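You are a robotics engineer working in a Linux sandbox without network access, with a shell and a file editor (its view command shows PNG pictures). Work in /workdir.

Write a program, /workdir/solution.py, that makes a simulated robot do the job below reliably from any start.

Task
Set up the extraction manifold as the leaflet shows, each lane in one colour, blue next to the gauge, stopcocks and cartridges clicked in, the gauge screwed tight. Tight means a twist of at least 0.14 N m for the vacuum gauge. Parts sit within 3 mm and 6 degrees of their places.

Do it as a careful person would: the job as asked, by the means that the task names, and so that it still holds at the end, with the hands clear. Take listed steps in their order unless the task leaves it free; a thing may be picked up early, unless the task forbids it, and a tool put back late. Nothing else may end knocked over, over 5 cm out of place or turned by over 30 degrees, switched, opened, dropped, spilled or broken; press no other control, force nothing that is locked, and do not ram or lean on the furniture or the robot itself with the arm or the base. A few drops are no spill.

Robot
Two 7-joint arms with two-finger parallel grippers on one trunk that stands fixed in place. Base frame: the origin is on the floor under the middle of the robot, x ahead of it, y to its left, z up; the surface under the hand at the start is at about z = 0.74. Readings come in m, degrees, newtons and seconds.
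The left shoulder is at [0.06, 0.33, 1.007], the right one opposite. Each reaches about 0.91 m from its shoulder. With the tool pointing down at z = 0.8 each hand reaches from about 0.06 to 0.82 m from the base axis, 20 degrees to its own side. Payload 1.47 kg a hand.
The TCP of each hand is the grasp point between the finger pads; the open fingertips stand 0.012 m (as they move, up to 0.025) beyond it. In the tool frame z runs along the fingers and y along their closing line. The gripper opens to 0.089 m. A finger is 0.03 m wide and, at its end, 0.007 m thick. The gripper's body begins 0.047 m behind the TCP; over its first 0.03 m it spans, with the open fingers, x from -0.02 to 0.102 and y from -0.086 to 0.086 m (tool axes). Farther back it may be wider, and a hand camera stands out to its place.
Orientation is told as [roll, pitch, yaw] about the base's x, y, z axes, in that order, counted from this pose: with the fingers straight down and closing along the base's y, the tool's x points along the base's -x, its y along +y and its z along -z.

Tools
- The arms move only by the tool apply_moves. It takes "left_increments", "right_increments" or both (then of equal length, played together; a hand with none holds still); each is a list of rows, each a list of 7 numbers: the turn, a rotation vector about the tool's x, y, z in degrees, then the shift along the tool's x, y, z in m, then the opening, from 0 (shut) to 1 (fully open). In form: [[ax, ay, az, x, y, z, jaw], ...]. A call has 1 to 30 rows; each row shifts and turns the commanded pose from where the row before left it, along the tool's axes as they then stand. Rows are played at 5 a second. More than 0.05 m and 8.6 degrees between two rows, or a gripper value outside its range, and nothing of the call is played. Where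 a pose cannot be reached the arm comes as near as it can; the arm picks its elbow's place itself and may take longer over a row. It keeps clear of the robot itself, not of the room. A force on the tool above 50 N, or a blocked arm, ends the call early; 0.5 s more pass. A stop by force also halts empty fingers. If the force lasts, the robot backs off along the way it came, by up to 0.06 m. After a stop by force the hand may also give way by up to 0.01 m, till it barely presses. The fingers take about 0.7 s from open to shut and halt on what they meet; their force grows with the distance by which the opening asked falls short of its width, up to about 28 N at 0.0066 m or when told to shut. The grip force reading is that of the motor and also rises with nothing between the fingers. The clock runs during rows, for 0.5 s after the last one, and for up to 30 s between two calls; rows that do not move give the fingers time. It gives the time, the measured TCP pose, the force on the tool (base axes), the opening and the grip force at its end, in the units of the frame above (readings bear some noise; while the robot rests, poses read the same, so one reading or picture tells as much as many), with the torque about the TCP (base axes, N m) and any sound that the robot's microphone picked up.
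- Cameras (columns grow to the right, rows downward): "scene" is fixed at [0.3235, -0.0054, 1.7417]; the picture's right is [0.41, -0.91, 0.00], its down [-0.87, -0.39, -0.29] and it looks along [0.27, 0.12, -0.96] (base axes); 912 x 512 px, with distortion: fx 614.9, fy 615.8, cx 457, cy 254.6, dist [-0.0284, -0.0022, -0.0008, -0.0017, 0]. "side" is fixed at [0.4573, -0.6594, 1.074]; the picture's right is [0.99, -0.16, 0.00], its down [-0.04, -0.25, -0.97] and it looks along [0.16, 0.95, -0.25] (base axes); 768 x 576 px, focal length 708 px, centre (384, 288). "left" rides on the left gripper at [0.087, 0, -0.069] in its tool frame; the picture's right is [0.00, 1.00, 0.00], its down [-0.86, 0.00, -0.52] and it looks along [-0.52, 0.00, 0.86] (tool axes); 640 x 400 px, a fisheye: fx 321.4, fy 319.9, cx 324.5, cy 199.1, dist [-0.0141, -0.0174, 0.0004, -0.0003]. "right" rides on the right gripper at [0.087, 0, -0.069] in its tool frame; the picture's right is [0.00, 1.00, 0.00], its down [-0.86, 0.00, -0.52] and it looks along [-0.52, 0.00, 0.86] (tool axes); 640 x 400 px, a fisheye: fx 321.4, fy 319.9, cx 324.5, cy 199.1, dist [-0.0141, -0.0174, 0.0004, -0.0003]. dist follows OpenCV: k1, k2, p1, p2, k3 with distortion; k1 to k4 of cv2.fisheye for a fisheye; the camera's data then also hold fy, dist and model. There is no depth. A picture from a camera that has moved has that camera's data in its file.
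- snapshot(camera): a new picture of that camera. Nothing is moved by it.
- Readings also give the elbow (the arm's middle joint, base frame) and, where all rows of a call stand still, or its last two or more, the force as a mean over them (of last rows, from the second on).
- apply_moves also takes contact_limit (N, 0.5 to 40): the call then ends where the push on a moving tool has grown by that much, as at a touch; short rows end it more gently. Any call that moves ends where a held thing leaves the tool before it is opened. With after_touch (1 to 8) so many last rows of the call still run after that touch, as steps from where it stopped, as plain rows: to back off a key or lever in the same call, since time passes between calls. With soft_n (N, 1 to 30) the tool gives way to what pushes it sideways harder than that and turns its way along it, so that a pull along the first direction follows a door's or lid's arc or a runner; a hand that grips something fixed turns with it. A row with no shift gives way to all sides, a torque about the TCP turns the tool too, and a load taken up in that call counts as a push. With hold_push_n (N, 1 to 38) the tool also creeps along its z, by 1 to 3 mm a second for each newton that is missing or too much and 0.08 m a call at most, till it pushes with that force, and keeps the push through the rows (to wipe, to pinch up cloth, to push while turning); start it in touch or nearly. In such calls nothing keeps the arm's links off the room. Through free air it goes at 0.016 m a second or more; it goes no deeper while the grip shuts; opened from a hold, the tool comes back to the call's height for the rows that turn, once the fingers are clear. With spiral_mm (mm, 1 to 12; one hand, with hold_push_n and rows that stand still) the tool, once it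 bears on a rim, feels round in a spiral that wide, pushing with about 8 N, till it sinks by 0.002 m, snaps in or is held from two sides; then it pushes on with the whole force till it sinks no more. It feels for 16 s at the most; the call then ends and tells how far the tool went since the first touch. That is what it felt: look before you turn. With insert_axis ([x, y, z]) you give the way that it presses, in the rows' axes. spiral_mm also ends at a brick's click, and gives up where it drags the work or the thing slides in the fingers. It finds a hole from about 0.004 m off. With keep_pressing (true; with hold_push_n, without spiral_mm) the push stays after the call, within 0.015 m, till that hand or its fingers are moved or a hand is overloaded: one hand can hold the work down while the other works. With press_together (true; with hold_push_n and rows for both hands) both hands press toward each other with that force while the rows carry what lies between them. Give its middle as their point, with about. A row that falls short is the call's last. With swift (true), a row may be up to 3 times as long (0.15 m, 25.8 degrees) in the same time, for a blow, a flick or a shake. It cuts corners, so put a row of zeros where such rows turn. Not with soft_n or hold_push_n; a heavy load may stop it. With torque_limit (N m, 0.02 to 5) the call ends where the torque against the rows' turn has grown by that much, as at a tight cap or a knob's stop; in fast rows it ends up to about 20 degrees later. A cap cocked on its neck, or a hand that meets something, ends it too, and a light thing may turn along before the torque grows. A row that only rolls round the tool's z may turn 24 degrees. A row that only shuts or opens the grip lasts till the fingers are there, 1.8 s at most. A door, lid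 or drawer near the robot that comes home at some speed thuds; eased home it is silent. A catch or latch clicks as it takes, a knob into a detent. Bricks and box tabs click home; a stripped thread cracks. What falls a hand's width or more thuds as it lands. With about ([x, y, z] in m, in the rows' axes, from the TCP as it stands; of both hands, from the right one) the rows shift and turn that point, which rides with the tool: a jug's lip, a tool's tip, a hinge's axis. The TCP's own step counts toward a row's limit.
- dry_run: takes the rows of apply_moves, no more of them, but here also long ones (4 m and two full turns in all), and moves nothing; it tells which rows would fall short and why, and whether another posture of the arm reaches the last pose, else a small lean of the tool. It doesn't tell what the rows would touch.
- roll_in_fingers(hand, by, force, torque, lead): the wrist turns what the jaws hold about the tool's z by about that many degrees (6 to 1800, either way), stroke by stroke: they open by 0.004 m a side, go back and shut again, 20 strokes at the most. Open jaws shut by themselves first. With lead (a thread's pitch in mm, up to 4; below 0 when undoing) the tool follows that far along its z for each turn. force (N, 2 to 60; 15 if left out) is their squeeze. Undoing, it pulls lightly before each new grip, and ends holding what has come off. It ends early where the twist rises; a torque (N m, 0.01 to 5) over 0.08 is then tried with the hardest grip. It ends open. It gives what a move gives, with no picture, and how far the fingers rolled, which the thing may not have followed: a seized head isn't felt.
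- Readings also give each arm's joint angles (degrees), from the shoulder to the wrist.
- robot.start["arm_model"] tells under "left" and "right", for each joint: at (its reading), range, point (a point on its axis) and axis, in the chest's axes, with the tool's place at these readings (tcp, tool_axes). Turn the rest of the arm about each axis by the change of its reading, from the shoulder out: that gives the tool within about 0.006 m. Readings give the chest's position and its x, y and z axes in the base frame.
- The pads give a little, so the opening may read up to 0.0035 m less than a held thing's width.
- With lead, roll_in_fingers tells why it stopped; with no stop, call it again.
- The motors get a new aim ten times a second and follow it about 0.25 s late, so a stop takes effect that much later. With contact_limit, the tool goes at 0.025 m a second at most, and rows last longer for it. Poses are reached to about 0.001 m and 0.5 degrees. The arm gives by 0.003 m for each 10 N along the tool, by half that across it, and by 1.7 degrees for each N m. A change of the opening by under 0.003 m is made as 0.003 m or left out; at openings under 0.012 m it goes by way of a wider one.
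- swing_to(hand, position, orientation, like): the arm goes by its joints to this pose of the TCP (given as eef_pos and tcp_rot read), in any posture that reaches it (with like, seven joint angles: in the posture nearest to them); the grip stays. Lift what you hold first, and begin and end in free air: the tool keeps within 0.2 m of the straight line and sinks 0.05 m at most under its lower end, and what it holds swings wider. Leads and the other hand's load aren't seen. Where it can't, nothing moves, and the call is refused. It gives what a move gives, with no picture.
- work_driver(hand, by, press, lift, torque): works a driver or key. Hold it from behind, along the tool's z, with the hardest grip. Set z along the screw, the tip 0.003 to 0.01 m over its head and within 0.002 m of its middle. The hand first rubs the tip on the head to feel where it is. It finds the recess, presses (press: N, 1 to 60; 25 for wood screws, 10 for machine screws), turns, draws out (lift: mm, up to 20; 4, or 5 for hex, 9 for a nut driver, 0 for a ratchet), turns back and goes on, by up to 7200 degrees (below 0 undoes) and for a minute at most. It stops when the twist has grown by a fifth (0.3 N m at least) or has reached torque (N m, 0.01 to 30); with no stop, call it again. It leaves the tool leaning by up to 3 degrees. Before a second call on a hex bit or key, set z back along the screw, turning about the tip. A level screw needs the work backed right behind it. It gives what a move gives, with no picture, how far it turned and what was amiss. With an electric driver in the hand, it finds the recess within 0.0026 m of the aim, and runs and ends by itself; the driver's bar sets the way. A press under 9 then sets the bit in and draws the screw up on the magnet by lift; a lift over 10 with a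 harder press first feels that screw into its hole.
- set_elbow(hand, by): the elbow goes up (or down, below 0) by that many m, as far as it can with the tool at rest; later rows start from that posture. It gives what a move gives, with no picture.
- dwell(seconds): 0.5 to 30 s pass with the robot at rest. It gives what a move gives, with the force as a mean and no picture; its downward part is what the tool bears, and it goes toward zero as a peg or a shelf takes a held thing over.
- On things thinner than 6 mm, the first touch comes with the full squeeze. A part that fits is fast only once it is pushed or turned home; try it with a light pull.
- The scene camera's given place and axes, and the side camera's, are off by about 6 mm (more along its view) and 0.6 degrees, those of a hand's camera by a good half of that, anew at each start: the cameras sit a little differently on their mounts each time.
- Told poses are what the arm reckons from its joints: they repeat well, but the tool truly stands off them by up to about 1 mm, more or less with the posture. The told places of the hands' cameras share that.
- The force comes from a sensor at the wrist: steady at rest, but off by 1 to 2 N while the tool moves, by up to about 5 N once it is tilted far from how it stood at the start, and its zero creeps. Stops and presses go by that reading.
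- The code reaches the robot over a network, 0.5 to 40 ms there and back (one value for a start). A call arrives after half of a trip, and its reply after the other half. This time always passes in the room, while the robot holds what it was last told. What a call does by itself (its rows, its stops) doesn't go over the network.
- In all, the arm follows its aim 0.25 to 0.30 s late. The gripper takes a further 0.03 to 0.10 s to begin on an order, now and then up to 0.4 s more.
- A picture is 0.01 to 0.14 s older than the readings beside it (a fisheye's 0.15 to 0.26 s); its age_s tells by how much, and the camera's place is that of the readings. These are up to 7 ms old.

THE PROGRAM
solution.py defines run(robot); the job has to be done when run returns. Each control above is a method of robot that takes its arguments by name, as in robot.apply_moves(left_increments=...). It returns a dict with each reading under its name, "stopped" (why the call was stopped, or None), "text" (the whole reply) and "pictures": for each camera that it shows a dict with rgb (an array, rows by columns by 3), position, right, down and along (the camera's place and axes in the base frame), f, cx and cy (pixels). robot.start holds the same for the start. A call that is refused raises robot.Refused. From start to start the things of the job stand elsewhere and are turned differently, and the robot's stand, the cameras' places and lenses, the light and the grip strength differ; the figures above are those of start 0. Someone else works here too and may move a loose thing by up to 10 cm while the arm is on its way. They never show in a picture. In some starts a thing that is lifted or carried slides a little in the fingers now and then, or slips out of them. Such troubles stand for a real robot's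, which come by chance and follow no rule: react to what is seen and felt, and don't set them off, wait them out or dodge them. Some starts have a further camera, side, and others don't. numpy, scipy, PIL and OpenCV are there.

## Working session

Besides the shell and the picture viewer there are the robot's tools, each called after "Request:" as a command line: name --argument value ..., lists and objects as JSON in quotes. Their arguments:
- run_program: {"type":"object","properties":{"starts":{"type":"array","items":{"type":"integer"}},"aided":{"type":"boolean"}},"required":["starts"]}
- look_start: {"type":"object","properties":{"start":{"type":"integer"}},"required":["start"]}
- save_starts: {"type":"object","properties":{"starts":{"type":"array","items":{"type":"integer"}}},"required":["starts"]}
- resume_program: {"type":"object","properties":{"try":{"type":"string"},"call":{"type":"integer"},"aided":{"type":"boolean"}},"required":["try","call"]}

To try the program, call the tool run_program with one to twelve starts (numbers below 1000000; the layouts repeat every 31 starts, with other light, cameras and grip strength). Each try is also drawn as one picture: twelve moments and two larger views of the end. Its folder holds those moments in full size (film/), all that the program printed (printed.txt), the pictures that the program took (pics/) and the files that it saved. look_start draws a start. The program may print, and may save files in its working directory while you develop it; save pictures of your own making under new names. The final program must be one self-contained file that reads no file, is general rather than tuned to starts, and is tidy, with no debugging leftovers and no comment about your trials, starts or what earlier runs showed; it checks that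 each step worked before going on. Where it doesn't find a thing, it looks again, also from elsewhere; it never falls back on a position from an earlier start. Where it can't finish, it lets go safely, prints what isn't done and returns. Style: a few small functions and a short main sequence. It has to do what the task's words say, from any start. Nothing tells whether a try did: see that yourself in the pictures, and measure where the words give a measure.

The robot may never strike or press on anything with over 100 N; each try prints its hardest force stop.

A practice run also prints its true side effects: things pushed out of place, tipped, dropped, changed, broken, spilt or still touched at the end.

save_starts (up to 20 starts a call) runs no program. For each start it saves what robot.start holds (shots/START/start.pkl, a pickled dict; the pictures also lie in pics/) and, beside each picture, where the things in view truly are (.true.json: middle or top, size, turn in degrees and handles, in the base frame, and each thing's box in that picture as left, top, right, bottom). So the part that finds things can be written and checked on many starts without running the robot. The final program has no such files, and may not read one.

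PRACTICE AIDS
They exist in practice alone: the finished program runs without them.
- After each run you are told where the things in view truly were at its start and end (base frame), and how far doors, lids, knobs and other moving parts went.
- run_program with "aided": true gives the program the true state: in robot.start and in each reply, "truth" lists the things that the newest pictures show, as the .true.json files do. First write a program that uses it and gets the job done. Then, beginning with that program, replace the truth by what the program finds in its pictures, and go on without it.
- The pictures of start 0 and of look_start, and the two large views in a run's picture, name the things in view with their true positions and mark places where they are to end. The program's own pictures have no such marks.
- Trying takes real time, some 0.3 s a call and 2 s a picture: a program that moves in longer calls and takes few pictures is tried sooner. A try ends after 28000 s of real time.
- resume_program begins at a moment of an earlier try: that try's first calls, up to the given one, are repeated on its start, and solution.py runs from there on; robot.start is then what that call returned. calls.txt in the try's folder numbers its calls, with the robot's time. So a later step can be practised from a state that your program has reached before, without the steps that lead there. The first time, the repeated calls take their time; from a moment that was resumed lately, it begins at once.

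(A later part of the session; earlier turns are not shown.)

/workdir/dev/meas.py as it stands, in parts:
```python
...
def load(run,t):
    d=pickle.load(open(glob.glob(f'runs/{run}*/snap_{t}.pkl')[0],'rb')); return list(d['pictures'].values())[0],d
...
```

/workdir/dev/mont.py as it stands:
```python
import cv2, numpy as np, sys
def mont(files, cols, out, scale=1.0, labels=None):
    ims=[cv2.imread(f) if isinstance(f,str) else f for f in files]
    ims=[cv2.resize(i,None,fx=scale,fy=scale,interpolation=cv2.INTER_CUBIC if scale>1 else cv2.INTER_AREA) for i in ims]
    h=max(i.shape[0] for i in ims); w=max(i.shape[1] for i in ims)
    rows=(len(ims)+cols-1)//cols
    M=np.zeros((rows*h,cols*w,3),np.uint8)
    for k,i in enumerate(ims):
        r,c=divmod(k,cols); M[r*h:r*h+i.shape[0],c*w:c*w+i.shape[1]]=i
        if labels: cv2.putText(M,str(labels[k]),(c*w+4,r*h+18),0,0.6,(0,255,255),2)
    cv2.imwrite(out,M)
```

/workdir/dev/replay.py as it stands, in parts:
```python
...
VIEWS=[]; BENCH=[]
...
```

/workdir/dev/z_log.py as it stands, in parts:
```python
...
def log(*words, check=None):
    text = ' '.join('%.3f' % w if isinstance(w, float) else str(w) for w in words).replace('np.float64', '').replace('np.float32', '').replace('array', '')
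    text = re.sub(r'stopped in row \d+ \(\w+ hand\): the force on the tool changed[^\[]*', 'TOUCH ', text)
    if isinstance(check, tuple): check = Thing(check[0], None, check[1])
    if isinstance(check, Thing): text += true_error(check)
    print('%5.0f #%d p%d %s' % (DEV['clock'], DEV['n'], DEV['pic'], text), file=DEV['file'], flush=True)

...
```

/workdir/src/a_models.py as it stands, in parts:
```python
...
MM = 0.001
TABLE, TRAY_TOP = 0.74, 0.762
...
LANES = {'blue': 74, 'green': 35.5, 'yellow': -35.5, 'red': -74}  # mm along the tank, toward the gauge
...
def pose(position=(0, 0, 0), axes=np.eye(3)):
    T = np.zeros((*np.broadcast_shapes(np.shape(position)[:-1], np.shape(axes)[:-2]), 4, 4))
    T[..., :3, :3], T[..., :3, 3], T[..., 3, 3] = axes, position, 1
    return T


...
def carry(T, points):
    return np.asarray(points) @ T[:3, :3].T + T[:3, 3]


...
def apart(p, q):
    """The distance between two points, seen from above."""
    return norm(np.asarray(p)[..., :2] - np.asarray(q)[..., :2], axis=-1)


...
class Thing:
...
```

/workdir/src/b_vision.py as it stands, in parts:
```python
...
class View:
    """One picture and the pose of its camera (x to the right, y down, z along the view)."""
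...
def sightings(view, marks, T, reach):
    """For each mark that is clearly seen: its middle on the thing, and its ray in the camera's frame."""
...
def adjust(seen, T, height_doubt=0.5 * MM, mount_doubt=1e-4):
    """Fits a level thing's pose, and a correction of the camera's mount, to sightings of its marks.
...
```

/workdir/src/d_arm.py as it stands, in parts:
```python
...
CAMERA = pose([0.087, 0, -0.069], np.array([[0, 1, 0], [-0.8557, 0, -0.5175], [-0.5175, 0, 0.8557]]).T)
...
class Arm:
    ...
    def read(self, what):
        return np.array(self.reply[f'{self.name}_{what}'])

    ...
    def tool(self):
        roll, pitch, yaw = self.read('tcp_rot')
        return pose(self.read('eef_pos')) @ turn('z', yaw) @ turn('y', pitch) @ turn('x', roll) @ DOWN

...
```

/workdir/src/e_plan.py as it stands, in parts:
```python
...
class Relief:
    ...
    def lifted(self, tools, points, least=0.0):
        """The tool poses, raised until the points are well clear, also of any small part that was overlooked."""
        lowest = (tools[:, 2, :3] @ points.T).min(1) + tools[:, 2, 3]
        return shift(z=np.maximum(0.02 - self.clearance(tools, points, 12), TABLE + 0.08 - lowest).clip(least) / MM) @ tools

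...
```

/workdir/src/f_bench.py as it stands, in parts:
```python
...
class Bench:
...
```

```bash
cd /workdir; cat src/d_arm.py src/e_plan.py
```

```text
# ---------------------------------------------------------------- the arms

OPEN, RELEASE = 0.089, 0.007  # the widest opening; how far the fingers open to let go
DOWN = turn('y', 180)
LINKS = [(0, 0, 0), (0, 0, 0), (0.0525, 0, 0.293), (-0.0775, 0, 0.3426), (0, 0, 0), (-0.076, 0, 0.097), (0, 0, 0.1497)]
CAMERA = pose([0.087, 0, -0.069], np.array([[0, 1, 0], [-0.8557, 0, -0.5175], [-0.5175, 0, 0.8557]]).T)
FINGER = [((-15, 15), (0, 7), (-12, 0)), ((-15, 15), (0, 12.5), (-38, -12)), ((-10, 10), (0, 20), (-46, -38)),
          ((-7, 7), (0, 31), (-52, -46)), ((-7, 7), (0, 41), (-58, -52)), ((-7, 7), (0, 50), (-72, -58))]
PALM = [((-21, 30), (-54, 54), (-77, -46)), ((-41, 41), (-55, 55), (-120, -77)), ((-61, -33), (-30, 30), (-124, -77)),
        ((30, 115), (-17, 17), (-104, -55)), ((-48, 48), (-48, 48), (-260, -120))]


def shoulder(side):
    return np.array([0.06, 0.33 * side, 1.007])


def fingertip(gap):
    """How far the fingertips stand beyond the TCP at an opening."""
    return np.interp(gap, [0, 0.013, 0.027, 0.044, 0.067, 0.089], [0.0247, 0.0254, 0.0256, 0.024, 0.020, 0.0128])


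def shell(xs, ys, zs, spacing):
    """Points all over the faces of a box given in mm."""
    ticks = [np.linspace(a, b, int(abs(b - a) / spacing) + 2) for a, b in (xs, ys, zs)]
    points = np.stack(np.meshgrid(*ticks), -1).reshape(-1, 3)
    return MM * points[np.any((points == points.min(0)) | (points == points.max(0)), axis=1)]


def outline(thing):
    """Points all over a thing, in its own frame."""
    return np.vstack([shell(*np.array([points.min(0), points.max(0)]).T / MM, 10) for _, points in thing.solids])


@functools.cache
def hand_points(gap):
    finger = np.vstack([shell(*part, 7) for part in FINGER]) + [0, gap / 2, fingertip(gap)]
    return np.vstack([finger, finger * [1, -1, 1], *(shell(*part, 16) for part in PALM)])


def forward(side, joints):
    """The tool's pose for each row of joint angles."""
    R, p = np.eye(3), shoulder(side)
    for axis, angle, link in zip('zyzyzyz', joints.T, LINKS):
        R = R @ rotation(axis, -side * angle if axis == 'z' else angle)
        p = p + R @ link
    return pose(p, R * [-1, -1, 1])


def zyz(R):
    return np.degrees([np.arctan2(R[:, 1, 2], R[:, 0, 2]), np.arccos(np.clip(R[:, 2, 2], -1, 1)),
                       np.arctan2(R[:, 2, 1], -R[:, 2, 0])])


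def inverse(side, tools, flare):
    """Joint angles for tool poses, with the elbow swung out by so many degrees, and the strain of each posture."""
    z = tools[:, :3, 2]
    wrist = target = tools[:, :3, 3] - 0.2467 * z - shoulder(side)
    for _ in range(12):
        d = norm(wrist, axis=-1)
        bend = np.arccos(np.clip((d * d - 0.2977 ** 2 - 0.3513 ** 2) / (2 * 0.2977 * 0.3513), -1, 1))
        lean = np.arccos(wrist[:, 2] / d) - np.arctan2(0.3513 * np.sin(bend), 0.2977 + 0.3513 * np.cos(bend))
        upper = (Rotation.from_rotvec(-side * flare * wrist / d[:, None], degrees=True).as_matrix()
                 @ rotation('z', bearing(wrist)) @ rotation('y', np.degrees(lean) - 10.16))
        fore = upper @ rotation('y', np.degrees(bend) + 22.91)
        offset = fore[:, :, 2] - z * np.sum(fore[:, :, 2] * z, -1, keepdims=True)
        miss = target - 0.076 * offset / (norm(offset, axis=-1, keepdims=True) + 1e-9) - wrist
        wrist = wrist + 0.7 * miss
    q = np.stack([*zyz(upper), np.degrees(bend) + 22.91, *zyz(fore.transpose(0, 2, 1) @ tools[:, :3, :3] * [-1, -1, 1])], -1)
    q[:, :3] = np.where(np.abs(q[:, 2:3]) > 90, wrap(q[:, :3] * [1, -1, 1] + [180, 0, 180]), q[:, :3])
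    q[:, ::2] *= -side
    room = (apart(wrist + shoulder(side), shoulder(-side)) - 0.245) / (3 * MM)  # from the other arm
    spare = np.min([q[:, 3] - 38, 165 - q[:, 3], q[:, 5] - 14, 150 - q[:, 5], 168 - np.abs(q[:, ::2]).max(-1), room], 0)
    strain = flare / 15 + np.abs(q[:, 2]) / 60 + np.maximum(15 - spare, 0) / 5
    return q, np.where((spare > 0) & (norm(miss, axis=-1) < 2 * MM), strain, np.inf)


def posture(side, tools):
    """The easiest joint angles for each tool pose, and their strain; that is infinite for a pose out of reach."""
    joints, strains = zip(*(inverse(side, tools, flare) for flare in (0, 30, 60)))
    pick = np.argmin(strains, 0), np.arange(len(tools))
    return np.array(joints)[pick], np.array(strains)[pick]


class Arm:
    def __init__(self, robot, name):
        self.robot, self.name, self.side = robot, name, 1 if name == 'left' else -1
        self.reply, self.mount, self.gap = robot.start, CAMERA, OPEN
        self.load = None  # the thing held, with its pose in the tool's frame
        self.taken = None  # the plan by which it was gripped
        self.heard = ''
        self.shunned = []  # the joint angles of postures that led to trouble

    def read(self, what):
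        return np.array(self.reply[f'{self.name}_{what}'])

    @property
    def tool(self):
        roll, pitch, yaw = self.read('tcp_rot')
        return pose(self.read('eef_pos')) @ turn('z', yaw) @ turn('y', pitch) @ turn('x', roll) @ DOWN

    @property
    def points(self):
        """Points all over the hand and what it holds, in the tool's frame."""
        hand = hand_points(round(max(self.gap, float(self.read('grip_width'))), 3))
        return np.vstack([hand, carry(self.load.pose, outline(self.load))]) if self.load else hand

    def call(self, control, **arguments):
        """Runs one of the robot's controls. Returns why it stopped early, if it did."""
        try:
            self.reply = getattr(self.robot, control)(**arguments)
        except self.robot.Refused as refusal:
            raise Trouble(f'the {self.name} arm refused a move: {refusal}') from None
        self.heard += ''.join(line for line in self.reply['text'].splitlines() if 'heard' in line)
        if self.load and self.gap == 0 and self.read('grip_width') < 0.004:
            lost, self.load = self.load, None
            raise Trouble(f'{lost} slipped out of the fingers')
        return self.reply['stopped']

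    def play(self, rows, **options):
        rows = [[*map(float, row), min(float(self.gap) / OPEN, 1)] for row in rows]
        for first in range(0, len(rows), 30):
            if stopped := self.call('apply_moves', **{f'{self.name}_increments': rows[first:first + 30]}, **options):
                return stopped

    def rest(self, rows=2, **options):
        return self.play(np.zeros((rows, 6)), **options)

    def grip(self, gap):
        self.gap = gap
        self.rest(3)
        return float(self.read('grip_width'))

    def move(self, goal, step=0.02, **options):
        """Moves the tool in a straight line."""
        way = inv(self.tool) @ goal
        swing = Rotation.from_matrix(way[:3, :3]).as_rotvec(degrees=True)
        count = int(max(norm(way[:3, 3]) / step, norm(swing) / 8)) + 1
        slides = Rotation.from_rotvec(-np.outer(np.arange(count), swing) / count, degrees=True).apply(way[:3, 3] / count)
        return self.play([[*swing / count, *slide] for slide in slides] + [np.zeros(6)], **options)

    def swing(self, joints, goal):
        """Goes to a pose by the joints."""
        R = goal[:3, :3] @ DOWN[:3, :3]
        yaw = bearing(R[:, 0]) if abs(R[2, 0]) < 0.9999 else bearing(R[:, 1]) - 90
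        R = rotation('z', -yaw) @ R
        angles = np.degrees([np.arctan2(-R[1, 2], R[1, 1]), np.arctan2(-R[2, 0], R[0, 0])]).tolist() + [float(wrap(yaw))]
        if stopped := self.call('swing_to', hand=self.name, position=goal[:3, 3].tolist(), orientation=angles, like=joints.tolist()):
            raise Trouble(f'the {self.name} arm was stopped on its way: {stopped}')

    def look(self):
        self.rest()
        return View(self.robot.snapshot(camera=self.name)['pictures'][self.name], self.tool @ self.mount)


# ---------------------------------------------------------------- planning

Plan = namedtuple('Plan', 'tool width gap cost')  # where the hand grips, what width it meets, how wide it opens
REGRASP = 25  # the cost of putting a part down to grip it anew


class Relief:
    """The heights of all that stands on the bench."""
    CELL, SIZE = 1.5 * MM, (600, 860)

    def __init__(self, backdrop, things):
        heights = np.zeros_like(backdrop)
        solids = [points for thing in things for _, points in moved(thing.pose, thing.solids)]
        for points in sorted(solids, key=lambda points: points[:, 2].max()):
            hull = cv2.convexHull(np.int32((points[:, :2] - CORNER) / self.CELL * 16))
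            cv2.fillConvexPoly(heights, hull, points[:, 2].max(), cv2.LINE_8, 4)
        self.grown = {0: np.maximum(heights, backdrop)}

    def above(self, points, margin=0):
        """How far points lie over the relief, once that is widened by a margin (mm)."""
        if margin not in self.grown:
            disc = cv2.getStructuringElement(cv2.MORPH_ELLIPSE, (2 * round(margin * MM / self.CELL) + 1,) * 2)
            self.grown[margin] = cv2.dilate(self.grown[0], disc)
        col, row = (np.clip((points[..., k] - CORNER[k]) / self.CELL + 0.5, 0, self.SIZE[k] - 1).astype(int) for k in (0, 1))
        return points[..., 2] - self.grown[margin][row, col]

    def clearance(self, poses, points, margin):
        """For each pose, the least height over the relief of the points that ride with it."""
        batches = np.array_split(poses, len(poses) // 200 + 1)
        return np.hstack([self.above(points @ T[:, :3, :3].transpose(0, 2, 1) + T[:, None, :3, 3], margin).min(1) for T in batches])

    def lifted(self, tools, points, least=0.0):
        """The tool poses, raised until the points are well clear, also of any small part that was overlooked."""
        lowest = (tools[:, 2, :3] @ points.T).min(1) + tools[:, 2, 3]
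        return shift(z=np.maximum(0.02 - self.clearance(tools, points, 12), TABLE + 0.08 - lowest).clip(least) / MM) @ tools

    def hides(self, point, tools):
        """Whether something stands between a point and the hand's camera."""
        eyes = (tools @ CAMERA)[:, None, :3, 3]
        return self.above(point + np.linspace(0.05, 0.6, 20)[:, None] * (eyes - point)).min(1) < 0


def aimed(point, heading, tilt=0):
    """A tool at a point, fingers down, its camera toward the heading; a tilt raises the camera's side."""
    return pose(point) @ turn('z', np.add(heading, 180)) @ DOWN @ turn('y', tilt)


def grid(*axes):
    return [a.ravel() for a in np.meshgrid(*axes)]


def effort(arm, tools, gaps, relief):
    """How awkward it is to come down to each tool pose; infinite if out of reach, or if the hand would touch."""
    cost, gaps = np.full(len(tools), np.inf), np.broadcast_to(np.round(gaps, 3), len(tools))
    level = np.abs(tools[:, 2, 1]) < 0.1
    if level.any():
        cost[level] = (posture(arm.side, tools[level])[1] + posture(arm.side, shift(z=90) @ tools[level])[1]) / 2
    for gap in set(gaps[np.isfinite(cost)]):
        for margin, penalty in ((1.5, np.inf), (3, 2), (6, 1)):
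            these = np.isfinite(cost) & (gaps == gap)
            cost[these] += np.where(relief.clearance(tools[these], hand_points(gap), margin) < MM, penalty, 0)
    return cost


def detour(arm, tools, then=None):
    """A cost for the way that the joints have to go, and for postures like those that led to trouble."""
    joints = posture(arm.side, tools)[0]
    cost = np.abs(joints - (arm.read('joint angles') if then is None else then)).max(-1) / 90
    return cost + sum(6 * (np.abs(joints - shunned).max(-1) < 30) for shunned in arm.shunned)


def legs(side, start, end):
    """The stops into which a swing by the joints is cut so that each leg keeps near its straight line."""
    way = forward(side, np.linspace(start, end, 21))[:, :3, 3]
    if norm(way - np.linspace(way[0], way[-1], 21), axis=-1).max() < 0.12 and way[:, 2].min() > way[[0, -1], 2].min() - 0.03:
        return [end]
    return legs(side, start, (start + end) / 2) + legs(side, (start + end) / 2, end)


def travel(arm, goal, relief):
    """Swings the arm to a pose in free air, by a way that clears the relief."""
    start, ((end,), (strain,)) = arm.read('joint angles'), posture(arm.side, goal[None])
    if np.isinf(strain):
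        raise Trouble(f'a place is out of the {arm.name} arm\'s reach')
    for lift, lead in itertools.product((0, 3, 6, 10, 15, 22, 30), (0.5, 0.2, 0)):
        stops = [start + share * (end - start) - [0, lift, 0, 0, 0, 0, 0] for share in sorted({lead, 1 - lead}) if lift]
        pairs = list(itertools.pairwise([start, *stops, end]))
        way = forward(arm.side, np.vstack([np.linspace(a, b, 40) for a, b in pairs]))
        clearance = relief.clearance(way, arm.points, 8)
        if clearance.min() > min(0.012, clearance[0] - MM):
            *stops, _ = [stop for a, b in pairs for stop in legs(arm.side, a, b)]
            arm.shunned.append(end)
            for stop in stops:
                arm.swing(stop, forward(arm.side, stop[None])[0])
            arm.swing(end, goal)
            return arm.shunned.pop()
    arm.shunned.append(end)
    raise Trouble(f'the {arm.name} arm finds no free way')


def rise(arm, relief):
    """Draws the hand straight up until it and its load are clear."""
    arm.move(relief.lifted(arm.tool[None], arm.points, 0.02)[0], step=0.015)


def hold_point(thing):
    """The point of a thing that the pads centre on, and how far they reach below it."""
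    kind = KINDS[thing.kind]
    if thing.lying:
        return thing.at(kind.waist), kind.width / 2 * MM
    return thing.at(kind.top - 8), 8 * MM


def grasps(thing, exact):
    """Ways to grip a thing from above; the exact ones leave no doubt about how it then sits in the fingers."""
    point, below = hold_point(thing)
    gripped = thing.solids[-1:] if thing.kind in ('rack', 'lid') else thing.solids
    body = np.vstack([points for _, points in moved(thing.pose, gripped)])
    along = bearing(thing.pose[:3, 2]) if thing.lying else bearing(thing.pose[:3, 0]) + (thing.twist or 0)
    for angle, tilt, slide in itertools.product(range(0, 360, 15), range(-30, 61, 10), (0, -10, 10)):
        skew = abs(wrap(2 * angle)) / 2
        cost, true = abs(tilt) / 10 + abs(slide) / 4, True
        if thing.lying:
            true = skew == 0 and abs(tilt) <= (0 if thing.kind == 'stopcock' else 20) and not slide
            cost += 4 if skew == 90 else np.inf if skew > 45 else skew / 10 + 3 * (thing.kind == 'stopcock' and tilt != 0)
        elif thing.kind == 'stopcock':
            true, cost = skew <= 15, cost + (0 if skew <= 15 else skew / 10)
        elif thing.kind in ('rack', 'lid'):
            cost += (90 - skew) / 15 + 3 * abs(slide)
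        elif thing.kind == 'gauge':
            true = not (tilt or slide)
        across = turn('z', along + angle)[:3, 1]
        span = (body - point) @ across
        sin, cos = np.sin(np.radians(abs(tilt))), np.cos(np.radians(tilt))
        x = slide * MM - np.sign(tilt) * max(0.015 - below / (2 * sin + 1e-9), 0)
        depth = (below - (0.015 + np.sign(tilt) * x) * sin) / cos
        if abs(x) < 0.012 and depth > 0 and (true or not exact) and np.isfinite(cost):
            middle, width = point + across * (span.min() + span.max()) / 2, np.ptp(span)
            tool = aimed(middle, along + angle, tilt) @ pose([-x, 0, depth - fingertip(width)])
            yield Plan(tool, width, min(width + 0.012, OPEN), cost)
            yield Plan(tool, width, min(width + 0.006, OPEN), cost + 1.5)


def choose_grasp(arm, thing, goals, relief, exact):
    """The easiest grasp with which the arm can also put the thing at one of its goals."""
    tools, widths, gaps, costs = map(np.array, zip(*grasps(thing, exact)))
    costs += effort(arm, tools, gaps, relief) + detour(arm, tools) + 3 * relief.hides(thing.middle, shift(z=70) @ tools)
    plan = Plan(None, None, None, np.inf)
    for k in np.argsort(costs)[:120]:
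        if costs[k] >= plan.cost:
            break
        total = costs[k] + placing(arm, inv(tools[k]) @ thing.pose, widths[k], goals, relief)[1]
        if total < plan.cost:
            plan = Plan(tools[k], widths[k], gaps[k], total)
    return plan


def placing(arm, held, width, goals, relief):
    """The easiest tool pose with which a held thing is at one of its goals (poses and costs), and its cost."""
    poses, costs = goals
    tools = poses @ inv(held)
    costs = costs + effort(arm, tools, width + RELEASE, relief) + detour(arm, tools) / 2
    return tools[np.argmin(costs)], costs.min()


def free_spot(relief, arms, near, radius):
    """A free place on the bench, with room for the hand, in easy reach of the arms, above all of the first."""
    x, y = grid(np.arange(0.34, 0.75, 0.015), np.arange(-0.45, 0.58, 0.015))
    spots = np.stack([x, y, np.full_like(x, TABLE)], -1)
    cost = apart(spots, near)
    for weight, height, reach in ((10, 0, radius), (1, 55, 115)):
        disc = np.vstack([rod(None, height, height, r)[1][:24] for r in np.arange(reach, 0, -12)])
        cost += weight * (relief.clearance(pose(spots), disc, 9) < 0)
    for weight, arm in zip((3, 1.5), arms):
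        cost += weight * np.maximum(np.abs(apart(spots, shoulder(arm.side)) - 0.53) - 0.1, 0)
    return spots[np.argmin(cost)]
```

```bash
cd /workdir; cat dev/replay.py; sed -n 1,80p dev/build.py; ls dev; du -sh runs; df -h . | tail -1; free -g
```

```text
"""replay(run): runs the sources (or the run's own solution.py) on a recorded tape, as long as the calls stay the same."""
import sys,glob,pickle,os
sys.path.insert(0,'/workdir/dev')
from mont import mont
for f in sorted(glob.glob('/workdir/src/[a-y]_*.py'))+['/workdir/dev/z_log.py']: exec(compile(open(f).read(),f,'exec'))
class End(BaseException): pass
def folder(run): return sorted(glob.glob(f'/workdir/runs/{run}*'),key=len)[0]
class Tape:
    class Refused(Exception): pass
    def __init__(s,run,stop=None,begin=None):
        d=folder(run); s.start,s.tape=pickle.load(open(d+'/tape.pkl','rb')); s.i=0
        state=pickle.load(open(d+'/resumed.pkl','rb')) if os.path.exists(d+'/resumed.pkl') else None
        s.base=state.get('n',189) if state else 0
        if begin:
            state=pickle.load(open(d+f'/state_{begin}.pkl','rb')); s.i=begin-s.base
            s.start=dict(s.start)
            for n,k,r in s.tape[:s.i]:
                if n!='snapshot' and not isinstance(r,str): s.start=r
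            DEV['pic']=sum(n=='snapshot' for n,k,r in s.tape[:s.i])
        if state:
            import zlib,base64; DEV['state']=base64.b64encode(zlib.compress(pickle.dumps(state)))
        s.stop=stop and stop-s.base
    def __getattr__(s,name):
        def call(**kw):
            if s.i>=len(s.tape) or s.i==s.stop: raise End()
            n,k,r=s.tape[s.i]; s.i+=1
            if n!=name: print('DIVERGED at',s.i+s.base,n,name); raise End()
            if isinstance(r,str): raise s.Refused(r)
            return r
        return call
VIEWS=[]; BENCH=[]
_vi=View.__init__
def _init(s,*a): _vi(s,*a); VIEWS.append(s); s.truth=dict(DEV['truth'])
View.__init__=_init
_bi=Bench.__init__
def _binit(s,*a): _bi(s,*a); BENCH.append(s)
Bench.__init__=_binit
def replay(run,stop=None,quiet=True,begin=None):
    DEV['file']=open('/tmp/replay.log','w') if quiet else sys.stdout; DEV['n']=0
    try: main_run(Taped(Tape(run,stop,begin)))
    except End: return sys.exc_info()[2]
    except Exception: print(traceback.format_exc()[-400:]); return sys.exc_info()[2]
def frame(tb,name):
    out=None
    while tb:
        if tb.tb_frame.f_code.co_name==name: out=tb.tb_frame.f_locals
        tb=tb.tb_next
    return out
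def state(run,n):
    """bench at a checkpoint"""
    DEV['file']=open('/tmp/replay.log','w'); t=Taped(Tape(run,None,n)); b=Bench(t); checkpoint(b,job()); return b
def shot(run,n,mounts=None):
    """view of the snapshot that is call n"""
    t=Tape(run); name,k,r=t.tape[n-1-t.base]; cam=k['camera']; pic=r['pictures'][cam]
    if cam=='scene': v=View(pic,pose(pic['position'],np.array([pic['right'],pic['down'],pic['along']]).T))
    else:
        last=sorted(glob.glob(folder(run)+'/state_*.pkl'),key=lambda f:int(f.split('_')[-1][:-4]))
        m=pickle.load(open(last[-1],'rb'))['mounts'][cam=='right'] if last else CAMERA
        a=Arm(t,cam); a.reply=[x for nm,_,x in t.tape[:n-1-t.base] if nm!='snapshot' and not isinstance(x,str)][-1]; v=View(pic,a.tool@m); v.tool=a.tool
    v.truth={x['name']:x for x in r.get('truth',[])}; return v
def draw(v,things,scale=1):
    im=cv2.resize(v.picture['rgb'][...,::-1],None,fx=scale,fy=scale,interpolation=cv2.INTER_CUBIC)
    for t in things:
        for p,pts in (moved(t.pose,t.solids) if isinstance(t,Thing) else t):
            if p is None: continue
            uv=(v.pixels(pts)+0.5)*scale-0.5
            cv2.polylines(im,[cv2.convexHull(np.int32(uv*16))],True,(255,0,255),1,cv2.LINE_AA,4)
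    return im
def crop(v,point,things=(),half=50,scale=4):
    c=np.int32(v.pixels(np.asarray(point,float))); im=draw(v,things,scale); im=cv2.copyMakeBorder(im,*[half*scale]*4,cv2.BORDER_CONSTANT)
    return im[c[1]*scale:(c[1]+2*half)*scale,c[0]*scale:(c[0]+2*half)*scale].copy()
def relief_image(r):
    h=np.uint8(np.clip((r.grown[0]-0.736)/0.15,0,1)**0.5*255); return cv2.applyColorMap(h.T[::-1,::-1].copy(),cv2.COLORMAP_VIRIDIS)
"""build.py [final | exp FILE | resume RUN CALL]"""
import glob,sys,re,pickle,zlib,base64
src=''.join(open(f).read() for f in sorted(glob.glob('/workdir/src/[a-y]_*.py')))
if 'final' in sys.argv: src=''.join(l for l in src.splitlines(True) if not l.rstrip().endswith('#dev'))
else:
    if 'exp' in sys.argv: src+='\n\n'+open(sys.argv[sys.argv.index('exp')+1]).read()
    src+=open('/workdir/dev/z_log.py').read()
    if 'resume' in sys.argv:
        k=sys.argv.index('resume'); f=glob.glob(f'/workdir/runs/{sys.argv[k+1]}*/state_{sys.argv[k+2]}.pkl')[0]
        src+=f"\nDEV['state']={base64.b64encode(zlib.compress(open(f,'rb').read()))!r}\n"
open('/workdir/solution.py','w').write(src); compile(src,'solution.py','exec'); print(len(src.splitlines()),'lines')
base0.py
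base1.py
build.py
cal0.py
cal_left0.npy
cal_right0.npy
colstat.py
e1.py
e2.py
e3.py
e4.py
e5.py
e6.py
e7.py
e8.py
ed.py
fake.py
geo.py
ik2.py
ik3.py
intray.pkl
k1.py
kin.py
lg.sh
m1.py
m2.py
m3.py
meas.py
meas2.py
meas3.py
mont.py
mounts008.pkl
onlid.pkl
pics.py
replay.py
rt.py
show.py
state012.py
t1.py
t2.py
t3.py
tab.py
tp.py
u1.py
u10.py
u11.py
u12.py
u13.py
u14.py
u15.py
u16.py
u2.py
u3.py
u4.py
u5.py
u6.py
u7.py
u8.py
u9.py
v1.py
v10.py
v11.py
v12.py
v13.py
v2.py
v3.py
v4.py
v5.py
v6.py
v7.py
v8.py
v9.py
vt.py
w1.py
w10.py
w11.py
w12.py
w2.py
w3.py
w4.py
w5.py
w6.py
w7.py
w8.py
w9.py
x_nudge.py
x_tray.py
z_log.py
3.2G	runs
/dev/vda        252G  5.0G   77G   7% /
               total        used        free      shared  buff/cache   available
Mem:               3           0           2           0           1           3
Swap:              0           0           0
```

```bash
cd /workdir; cat dev/z_log.py; cat dev/ed.py; cat dev/v2.py dev/v6.py
```

```text
# ---- development wrapper
import sys, pickle, time, traceback, os, re
np.set_printoptions(precision=3, suppress=True, linewidth=200)
NAMES = {'tube': 'collection tube', 'rack': 'tube rack', 'lid': 'manifold lid', 'tank': 'manifold tank', 'gauge': 'vacuum gauge'}
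MID = {'tube': 34, 'stopcock': 8.5, 'cartridge': 29, 'rack': 38, 'lid': 28, 'gauge': 18, 'tank': 55}
DEV = {'file': None, 'robot': None, 'clock': 0, 'truth': {}, 'n': 0, 'tape': [], 'bench': None, 'pic': 0}

def true_error(thing):
    t = DEV['truth'].get(((thing.colour + ' ') if thing.colour else '') + NAMES.get(thing.kind, thing.kind))
    if not t: return ''
    c = carry(thing.pose, [0.024 * (thing.kind == 'tank'), 0, MID[thing.kind] * MM])
    yaw = wrap(bearing(thing.pose[:3, 0]) + (thing.twist or 0) - t['yaw'] + 90 * (thing.kind == 'stopcock'))
    if thing.kind == 'stopcock' and thing.twist is not None: c = carry(thing.pose @ turn('z', thing.twist), [0.00335, 0, 0.0085])
    show = thing.kind in ('rack', 'lid', 'tank') or thing.kind == 'stopcock' and not thing.lying
    return ' [err %s%s%s]' % (((c - t['centre']) / MM).round(1), ' yaw %.1f' % yaw * show, ' tilt %s' % t['tilt'] * (t['tilt'] not in (0, 90)))

def log(*words, check=None):
    text = ' '.join('%.3f' % w if isinstance(w, float) else str(w) for w in words).replace('np.float64', '').replace('np.float32', '').replace('array', '')
    text = re.sub(r'stopped in row \d+ \(\w+ hand\): the force on the tool changed[^\[]*', 'TOUCH ', text)
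    if isinstance(check, tuple): check = Thing(check[0], None, check[1])
    if isinstance(check, Thing): text += true_error(check)
    print('%5.0f #%d p%d %s' % (DEV['clock'], DEV['n'], DEV['pic'], text), file=DEV['file'], flush=True)

class Taped:
    def __init__(self, robot): self._r, self.start, self.Refused = robot, robot.start, robot.Refused
    def __getattr__(self, name):
        def call(**kw):
            DEV['n'] += 1
            try: reply = getattr(self._r, name)(**kw)
            except self.Refused as e:
                DEV['tape'].append((name, kw, str(e))); log('REFUSED', name, e); raise
            DEV['tape'].append((name, kw, reply)); DEV['clock'] = reply.get('clock', DEV['clock'])
            if name == 'snapshot': DEV['pic'] += 1
            if reply.get('truth'): DEV['truth'].update({t['name']: t for t in reply['truth']})
            if 'hold_push_n' in kw or name == 'roll_in_fingers' or reply.get('stopped') and 'contact_limit' not in kw:
                log('   text:', [l for l in reply['text'].split('\n') if not l.startswith(('left', 'right', 'chest', 'clock'))])
            return reply
        return call

def checkpoint(bench, steps):
    if DEV.get('state'):
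        import zlib, base64
        s = pickle.loads(zlib.decompress(base64.b64decode(DEV.pop('state'))))
        bench.tank, bench.tray = Thing('tank', None, s['tank']), Thing('tray', None, s['tray'])
        bench.loose, bench.fitted = [Thing(**t) for t in s['loose']], [Thing(**t) for t in s['fitted']]
        bench.scene_error, bench.backdrop = s['err'], s['backdrop']
        (bench.left.mount, bench.right.mount), (bench.left.gap, bench.right.gap) = s['mounts'], s['gaps']
        del steps[:len(steps) - s.get('left', 8)]; DEV['n'] = s.get('n', 189); DEV['resumed'] = s
    elif bench.tank and type(bench.robot._r).__name__ != 'Tape':
        b = bench
        pickle.dump(dict(tank=b.tank.pose, tray=b.tray.pose, loose=[vars(t) for t in b.loose], fitted=[vars(t) for t in b.fitted], err=b.scene_error,
                         mounts=(b.left.mount, b.right.mount), gaps=(b.left.gap, b.right.gap), backdrop=b.backdrop, left=len(steps), n=DEV['n']), open(f"state_{DEV['n']}.pkl", 'wb'))
    log('=====', steps[0][1])
    if len(steps) <= DEV.get('stop', 0): raise SystemError('dev stop')

main_run = run
def run(robot):
    DEV['file'] = open('log.txt', 'w'); t0 = time.process_time()
    try: main_run(Taped(robot))
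    except Exception:
        log('CRASH', ' | '.join(f'{f.name}:{f.lineno}' for f in traceback.extract_tb(sys.exc_info()[2])), repr(sys.exc_info()[1])); print('CRASH', repr(sys.exc_info()[1])[:200])
    finally:
        log('END cpu', time.process_time() - t0)
        if type(robot).__name__ != 'Tape': pickle.dump((dict(robot.start), DEV['tape']), open('tape.pkl', 'wb')); pickle.dump(DEV.get('resumed'), open('resumed.pkl', 'wb'))
import glob
def rep(old,new,count=1):
    hits=[f for f in glob.glob('/workdir/src/*.py')+['/workdir/dev/z_log.py'] if old in open(f).read()]
    assert len(hits)==1,(len(hits),old[:80])
    s=open(hits[0]).read(); assert s.count(old)==count,(s.count(old),old[:80])
    open(hits[0],'w').write(s.replace(old,new))
def redef(head,new):
    """replaces the function/method that starts with the line `head`"""
    hits=[f for f in glob.glob('/workdir/src/*.py') if '\n'+head in open(f).read()]
    assert len(hits)==1,(len(hits),head)
    L=open(hits[0]).read().split('\n'); i=[k for k,l in enumerate(L) if l.startswith(head)]; assert len(i)==1,head
    i=i[0]; ind=len(head)-len(head.lstrip()); j=i+1
    while j<len(L) and (not L[j].strip() or len(L[j])-len(L[j].lstrip())>ind): j+=1
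    while not L[j-1].strip(): j-=1
    if not new:
        while j<len(L) and not L[j].strip(): j+=1
    open(hits[0],'w').write('\n'.join(L[:i]+(new.strip('\n').split('\n') if new else [])+L[j:]))
from replay import *
out=[]
for d in sorted(glob.glob('/workdir/runs/01[1-6]*')):
    run=os.path.basename(d)
    try: t=Tape(run)
    except Exception as e: print(run,e); continue
    last=sorted(glob.glob(d+'/state_*.pkl'),key=lambda f:int(f.split('_')[-1][:-4]))
    st=pickle.load(open(last[-1],'rb')) if last else pickle.load(open(d+'/resumed.pkl','rb')) if os.path.exists(d+'/resumed.pkl') else None
    if not st: continue
    prev=None; truth={}
    for i,(name,k,r) in enumerate(t.tape):
        if isinstance(r,str): continue
        truth.update({x['name']:x for x in r.get('truth',[])})
        if name!='snapshot': prev=r; continue
        cam=k['camera']
        if cam=='scene' or prev is None: continue
        a=Arm(t,cam); a.reply=prev; camera=a.tool@st['mounts'][cam=='right']
        now={x['name']:x for x in r.get('truth',[])}
        lid=now.get('manifold lid')
        if not lid or lid['centre'][2]<0.84: continue
        T=flat(*lid['centre'][:2],TABLE,lid['yaw'])
        for c in LANES:
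            p=carry(T,[LANES[c]*MM,0,0.13])
            q=carry(inv(a.tool),p)
            if np.hypot(q[0],q[1])<0.006 and q[2]<0.1:
                s=now.get(f'{c} stopcock'); there=bool(s and norm(np.array(s['centre'])-p)<0.009 and s['tilt']<5)
                cart=now.get(f'{c} cartridge'); cart=bool(cart and cart['centre'][2]>0.89)
                out.append(dict(run=run,n=i+1+t.base,pic=r['pictures'][cam],camera=camera,tool=a.tool,T=T,colour=c,there=there,yaw=s and s['yaw'],cart=cart,z=s and s['centre'][2]))
pickle.dump(out,open('/workdir/dev/onlid.pkl','wb'))
print(len(out),sum(o['there'] for o in out),sum(o['cart'] for o in out))
from replay import *
def new(view, stopcock, under=(), floor=0.0):
    def fit(twist):
        knob, lever = moved(stopcock.pose @ turn('z', twist), HANDLE)
        top = lever[1][np.argsort(lever[1][:, 2])[4:]]
        solids = [('body', points) for _, points in moved(stopcock.pose, [*shape('stopcock', stopcock.colour), *under])]
        return match(view, solids + [('flank', knob[1]), ('flank', lever[1]), ('lit', top)], np.eye(4), 1.2 * MM, 0.3 * MM, floor)
    twists = (80, 180, 280) if stopcock.lying else np.arange(0, 360, 10)
    weights = [fit(twist).weight for twist in twists]
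    k = np.argmax(weights)
    twist = twists[k] + (0 if stopcock.lying else 10 * summit(np.roll(weights, 1 - k)[:3]))
    found = fit(twist)
    return replace(stopcock, pose=found.pose @ stopcock.pose, twist=twist, score=found.score)
D=[o for o in pickle.load(open('/workdir/dev/intray.pkl','rb')) if o['dist']>0.11]
S=[]
for o in D:
    v=View(o['pic'],o['camera']); T=pose(o['T'][:3,3]); sc=Thing('stopcock',o['colour'],T)
    m=match(v,sc.solids,T,0.008,0.5*MM,TRAY_TOP); sc.pose=m.pose
    if m.score>0.45: S.append((o,v,sc,bearing(o['T'][:3,0])))
L=[]
for o in pickle.load(open('/workdir/dev/onlid.pkl','rb')):
    v=View(o['pic'],o['camera']); c=o['colour']
    T=shift(1,-1)@o['T']@seat('stopcock',c); under=moved(inv(seat('stopcock',c))@seat('lid'),port(c)); sc=Thing('stopcock',c,T)
    dark=lambda s:[('dark',p) for _,p in s]
    rough=match(v,dark(sc.solids+under),T,0.012,0.6*MM); empty=match(v,dark(under),T,0.012,0.6*MM)
    print('%s%s %.2f %.2f'%(c[0],'+' if o['there'] else '-',rough.score,rough.weight/empty.weight),end=' | ')
    sc.pose=rough.pose
    if o['there']: L.append((o,v,sc,under,wrap(o['yaw']-90-bearing(o['tool'][:3,0]))))
print()
for sh in [(-0.06,0.02,0.15),(-0.06,0.01,0.1),(-0.06,0.01,0.2),(-0.04,0.01,0.1),(-0.08,0.02,0.12),(-0.06,0.0,0.06)]:
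    SHADES.update(zip(('body','flank','lit'),sh))
    e=np.array([wrap(new(v,sc,floor=TRAY_TOP).twist-tw) for o,v,sc,tw in S]); near=np.array([o['dist']<0.19 for o,*_ in S])
    print(sh,'| near',near.sum(),'bad',(np.abs(e[near])>15).sum(),'med %.1f'%np.median(np.abs(e[near])),'| far',(~near).sum(),'bad',(np.abs(e[~near])>20).sum(),end=' ')
    e=np.array([wrap(bearing(o['T'][:3,0])+new(v,sc,u).twist-o['yaw']+90) for o,v,sc,u,f in L]); m=np.abs([x[-1] for x in L])<35
    print('| lid',m.sum(),'%.1f %.1f %.1f'%(e[m].mean(),e[m].std(),np.abs(e[m]).max()),e[~m].round(),flush=True)
```

```bash
cd /workdir/dev; cat > y1.py <<'E'
from replay import *
import re,collections
rows=[]
for d in sorted(sum((glob.glob(f'/workdir/runs/{p}*') for p in sys.argv[1:]),[])):
    s,tape=pickle.load(open(d+'/tape.pkl','rb')); L=open(d+'/log.txt').read().split('\n')
    for j,l in enumerate(L):
        if '=====' in l: nm=l.split('the ')[-1]
        if ' lifted ' in l and '[err' in l:
            n=int(re.search(r'#(\d+)',l)[1]); r=tape[n-1][2]
            hand='left' if 'left_increments' in tape[n-1][1] else 'right'; a=Arm(type('R',(),{'start':r}),hand)
            e=np.array(re.search(r'\[err \[(.*?)\]',l)[1].split(),float)
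            name=re.search(r'gripped the (.*?) 0\.',L[j-1])[1]
            lying='tilt 8' in l or 'tilt 9' in l
            rows.append((d[-2:],name.split()[-1],lying,hand,e,a.tool[:3,:3].T@e,a.tool))
    del tape
pickle.dump(rows,open('/tmp/lifted.pkl','wb'))
g=collections.defaultdict(list)
for r in rows: g[r[1:4]].append(np.r_[r[4],r[5]])
for k,v in sorted(g.items()): print(k,len(v),'base',np.mean(v,0)[:3].round(2),np.std(v,0)[:3].round(2),'tool',np.mean(v,0)[3:].round(2),np.std(v,0)[3:].round(2))
E
python3 y1.py 021 022 023
```

```text
('cartridge', False, 'right') 22 base [-0.2  -0.1  -0.38] [0.75 0.89 0.35] tool [-0.78 -0.01  0.37] [0.64 0.63 0.33]
('cartridge', True, 'right') 29 base [ 0.08  0.09 -0.03] [0.92 0.76 0.37] tool [-0.12 -0.15  0.07] [0.88 0.73 0.5 ]
('gauge', False, 'right') 12 base [-0.45  0.03 -0.02] [0.66 0.67 0.32] tool [-0.37 -0.09  0.02] [0.75 0.63 0.32]
('lid', False, 'left') 14 base [-0.16  0.04 -0.01] [0.65 0.55 0.22] tool [-0.21 -0.06 -0.05] [0.66 0.5  0.27]
('rack', False, 'left') 14 base [-0.16  0.09 -0.04] [0.42 0.5  0.39] tool [-0.18 -0.18  0.01] [0.5  0.37 0.39]
('stopcock', False, 'left') 4 base [-1.22  1.65  0.92] [2.21 2.18 1.49] tool [-0.6  -0.04 -2.17] [1.16 0.28 3.23]
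('stopcock', False, 'right') 41 base [-0.03  0.15 -0.04] [0.9  1.06 0.68] tool [-0.62  0.14  0.07] [0.98 0.74 0.71]
('stopcock', True, 'left') 3 base [-1.23  1.4   1.77] [1.1  0.73 1.95] tool [-0.84 -1.16 -2.09] [0.67 0.69 2.19]
('stopcock', True, 'right') 13 base [-0.56 -0.06  0.77] [1.47 1.05 1.46] tool [-0.29 -0.24 -0.96] [0.67 1.32 1.74]
('tube', False, 'right') 48 base [-0.17 -0.17 -0.02] [0.85 1.21 0.29] tool [-0.93 -0.08  0.02] [0.94 0.69 0.31]
```

```bash
cd /workdir/dev; cat > y2.py <<'E'
"""collects the measure pictures with the state, for offline tests"""
from replay import *
import re
out=[]
for d in sorted(sum((glob.glob(f'/workdir/runs/{p}*') for p in sys.argv[1:]),[])):
    s,tape=pickle.load(open(d+'/tape.pkl','rb')); L=open(d+'/log.txt').read().split('\n')
    states=sorted(int(f.split('_')[-1][:-4]) for f in glob.glob(d+'/state_*.pkl'))
    for j,l in enumerate(L):
        m=re.search(r'#(\d+) p\d+ measure (tube|stopcock|cartridge|gauge|lid) ',l)
        if not m: continue
        n=int(m[1]); name,k,r=tape[n-1]; cam=k['camera']; st=pickle.load(open(d+f'/state_{max(x for x in states if x<=n)}.pkl','rb'))
        a=Arm(type('R',(),{'start':tape[n-2][2]}),cam); tr={x['name']:x for x in r['truth']}
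        pic=r['pictures'][cam]
        out.append(dict(run=d[-11:],n=n,kind=m[2],pic=pic,tool=a.tool,mount=st['mounts'][cam=='right'],tank=st['tank'],fitted=st['fitted'],truth=tr,hand=cam))
    del tape
pickle.dump(out,open('/workdir/dev/measures.pkl','wb')); print(len(out))
E
python3 y2.py 021 022 023
cat > y3.py <<'E'
from replay import *
import collections
D=pickle.load(open('/workdir/dev/measures.pkl','rb'))
def test(marks_of=None,kinds=('tube','stopcock','cartridge','gauge'),**kw):
    g=collections.defaultdict(list)
    for o in D:
        if o['kind'] not in kinds: continue
        b=Bench.__new__(Bench); b.tank=Thing('tank',None,o['tank']); b.fitted=[Thing(**t) for t in o['fitted']]
        v=View(o['pic'],o['tool']@o['mount']); marks=(marks_of or Bench.marks)(b,o['kind'])
        seen=sightings(v,marks,o['tank'],0.02); T,_,ag=adjust(seen,o['tank'],**kw); VIEWS.clear()
        ref=o['truth'].get('tube rack' if o['kind']=='tube' else 'manifold lid')
        if not ref or ag<=len(marks)/2: print('skip',o['run'],o['n'],ag,len(marks)); continue
        e=(T[:3,3]-ref['centre'])/MM; dz=(T[2,3]-TABLE)/MM; e[2]=0
        to=v.eye-T[:3,3]; side=np.sign(to@T[:3,1])
        g[o['kind'],len(marks) if o['kind']=='cartridge' and 0 else 0].append([e@T[:3,0],side*(e@T[:3,1]),dz,side])
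    for k,x in sorted(g.items()):
        x=np.array(x); print(k,len(x),'along, toward camera, dz',x.mean(0).round(2),x.std(0).round(2),'by side',[(s,int((x[:,3]==s).sum()),x[x[:,3]==s,1].mean().round(2)) for s in (-1,1) if (x[:,3]==s).any()])
if __name__=='__main__': test()
E
python3 y3.py
```

```text
166
('cartridge', 0) 46 along, toward camera, dz [ 0.07  0.6  -0.14  0.09] [0.8  0.59 0.25 1.  ] by side [(-1, 21, np.float64(0.83)), (1, 25, np.float64(0.4))]
('gauge', 0) 12 along, toward camera, dz [-0.45  0.75  0.84  0.83] [0.77 0.57 0.74 0.55] by side [(-1, 1, np.float64(0.68)), (1, 11, np.float64(0.76))]
('stopcock', 0) 48 along, toward camera, dz [0.02 0.58 0.36 0.12] [0.68 0.58 0.41 0.99] by side [(-1, 21, np.float64(0.67)), (1, 27, np.float64(0.5))]
('tube', 0) 48 along, toward camera, dz [ 0.31  0.78 -0.01 -0.04] [0.8  0.53 0.08 1.  ] by side [(-1, 25, np.float64(0.86)), (1, 23, np.float64(0.68))]
```

```bash
cd /workdir/dev; cat > y4.py <<'E'
from replay import *
M=[]
for d in sorted(glob.glob('/workdir/runs/02[123]*')):
    st=pickle.load(open(sorted(glob.glob(d+'/state_*.pkl'),key=lambda f:int(f.split('_')[-1][:-4]))[-1],'rb'))
    M.append([np.r_[(inv(CAMERA)@m)[:3,3]/MM,Rotation.from_matrix((inv(CAMERA)@m)[:3,:3]).as_rotvec(degrees=True)] for m in st['mounts']])
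M=np.array(M); print(M[:,1].round(2)); print(M.mean(0).round(2)); print(M.std(0).round(2))
D=pickle.load(open('/workdir/dev/measures.pkl','rb'))
for kind in ('tube','stopcock','cartridge'):
    P=[]
    for o in D:
        if o['kind']==kind:
            p=carry(inv(o['tool']),carry(o['tank'],[0,0,{'tube':0.049,'stopcock':0.115,'cartridge':0.13}[kind]]))/MM; P.append([*p,np.degrees(np.arccos(-o['tool'][2,2]))])
    print(kind,np.mean(P,0).round(),np.std(P,0).round())
p=D[0]['pic']; print({k:v for k,v in p.items() if k!='rgb'}); print(inv(D[0]['tool'])@pose(p['position'],np.array([p['right'],p['down'],p['along']]).T))
E
python3 y4.py
```

```text
[[ 2.98 -2.31 -9.12 -0.35  0.13 -0.  ]
 [ 1.41  2.21 -6.04 -0.61  0.14  0.05]
 [ 3.08  3.17 -9.14  0.02  0.03 -0.07]
 [ 1.87 -1.14 -6.25 -0.05  0.14  0.03]
 [ 2.46  3.04 -3.05 -0.11 -0.06 -0.11]
 [ 0.96 -0.7   0.6   0.09  0.18  0.08]
 [ 4.99  0.7  -2.9  -0.08  0.18  0.01]
 [-2.34 -0.83  3.37 -0.14 -0.08  0.01]
 [ 0.58  1.55 -5.76 -0.3   0.12  0.05]
 [ 1.11  4.05 -0.42 -0.    0.17  0.06]
 [-0.68  0.8   0.22  0.05 -0.08 -0.03]
 [ 1.35 -1.57  0.99  0.02  0.06 -0.01]]
[[ 1.69  1.24 -2.58 -0.13  0.08  0.  ]
 [ 1.48  0.75 -3.12 -0.12  0.08  0.01]]
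[[1.65 1.92 3.97 0.21 0.1  0.05]
 [1.8  1.99 3.97 0.2  0.1  0.05]]
tube [ 50.   6. 142.   0.] [ 0. 23.  3.  0.]
stopcock [50. -2. 75.  0.] [ 1. 19.  0.  0.]
cartridge [50.  6. 76.  0.] [ 1. 22. 18.  0.]
{'position': array([0.356, 0.018, 1.   ]), 'right': array([-0.001,  1.   , -0.003]), 'down': array([0.856, 0.002, 0.517]), 'along': array([ 0.517, -0.002, -0.856]), 'f': 321.4, 'cx': 324.5, 'cy': 199.1, 'fy': 319.9, 'dist': array([-0.014, -0.017,  0.   , -0.   ]), 'model': 'fisheye', 'age_s': 0.192}
[[-0.001 -0.855 -0.518  0.087]
 [ 1.    -0.    -0.002 -0.   ]
 [ 0.002 -0.518  0.855 -0.068]
 [ 0.     0.     0.     1.   ]]
```

```bash
cd /workdir/dev; cat > y5.py <<'E'
"""collects calibration and hover pictures"""
from replay import *
import re
C={};H=[];lanes=[]
for d in sorted(sum((glob.glob(f'/workdir/runs/{p}*') for p in sys.argv[1:]),[])):
    s,tape=pickle.load(open(d+'/tape.pkl','rb')); L=open(d+'/log.txt').read().split('\n'); run=d[-11:]
    def pic(n):
        name,k,r=tape[n-1]; cam=k['camera']; a=Arm(type('R',(),{'start':tape[n-2][2]}),cam)
        return dict(run=run,n=n,pic=r['pictures'][cam],tool=a.tool,truth={x['name']:x for x in r['truth']},hand=cam)
    for j,l in enumerate(L):
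        m=re.search(r'#(\d+) p\d+ calibrate (\w+)',l)
        if m:
            n=int(m[1]); ns=[i+1 for i in range(n) if tape[i][0]=='snapshot'][-3:]
            C[run,m[2]]=[pic(i) for i in ns]
        m=re.search(r'#(\d+) p\d+ hover the (\w+ )?(\w+) ',l)
        if m:
            o=pic(int(m[1])); o['kind']=m[3]; o['colour']=m[2] and m[2].strip(); H.append(o)
    tr={}
    for _,_,r in tape:
        if not isinstance(r,str): tr.update({x['name']:x for x in r.get('truth',[])})
    for kind in ('collection tube','stopcock','cartridge'):
        P=np.array([tr[f'{c} {kind}']['centre'] for c in LANES])
        if np.ptp(P[:,2])<0.003: lanes.append((kind,apart(P[0],P[3])/2/MM,apart(P[1],P[2])/2/MM))
    del tape
pickle.dump((C,H),open('/workdir/dev/calhover.pkl','wb')); print(len(C),len(H))
for k in ('collection tube','stopcock','cartridge'): print(k,np.mean([l[1:] for l in lanes if l[0]==k],0).round(2),np.std([l[1:] for l in lanes if l[0]==k],0).round(2))
E
python3 y5.py 021 022 023
```

```text
24 213
collection tube [73.06 35.01] [0.28 0.34]
stopcock [73.05 34.93] [0.17 0.18]
cartridge [73.18 35.04] [0.27 0.15]
```

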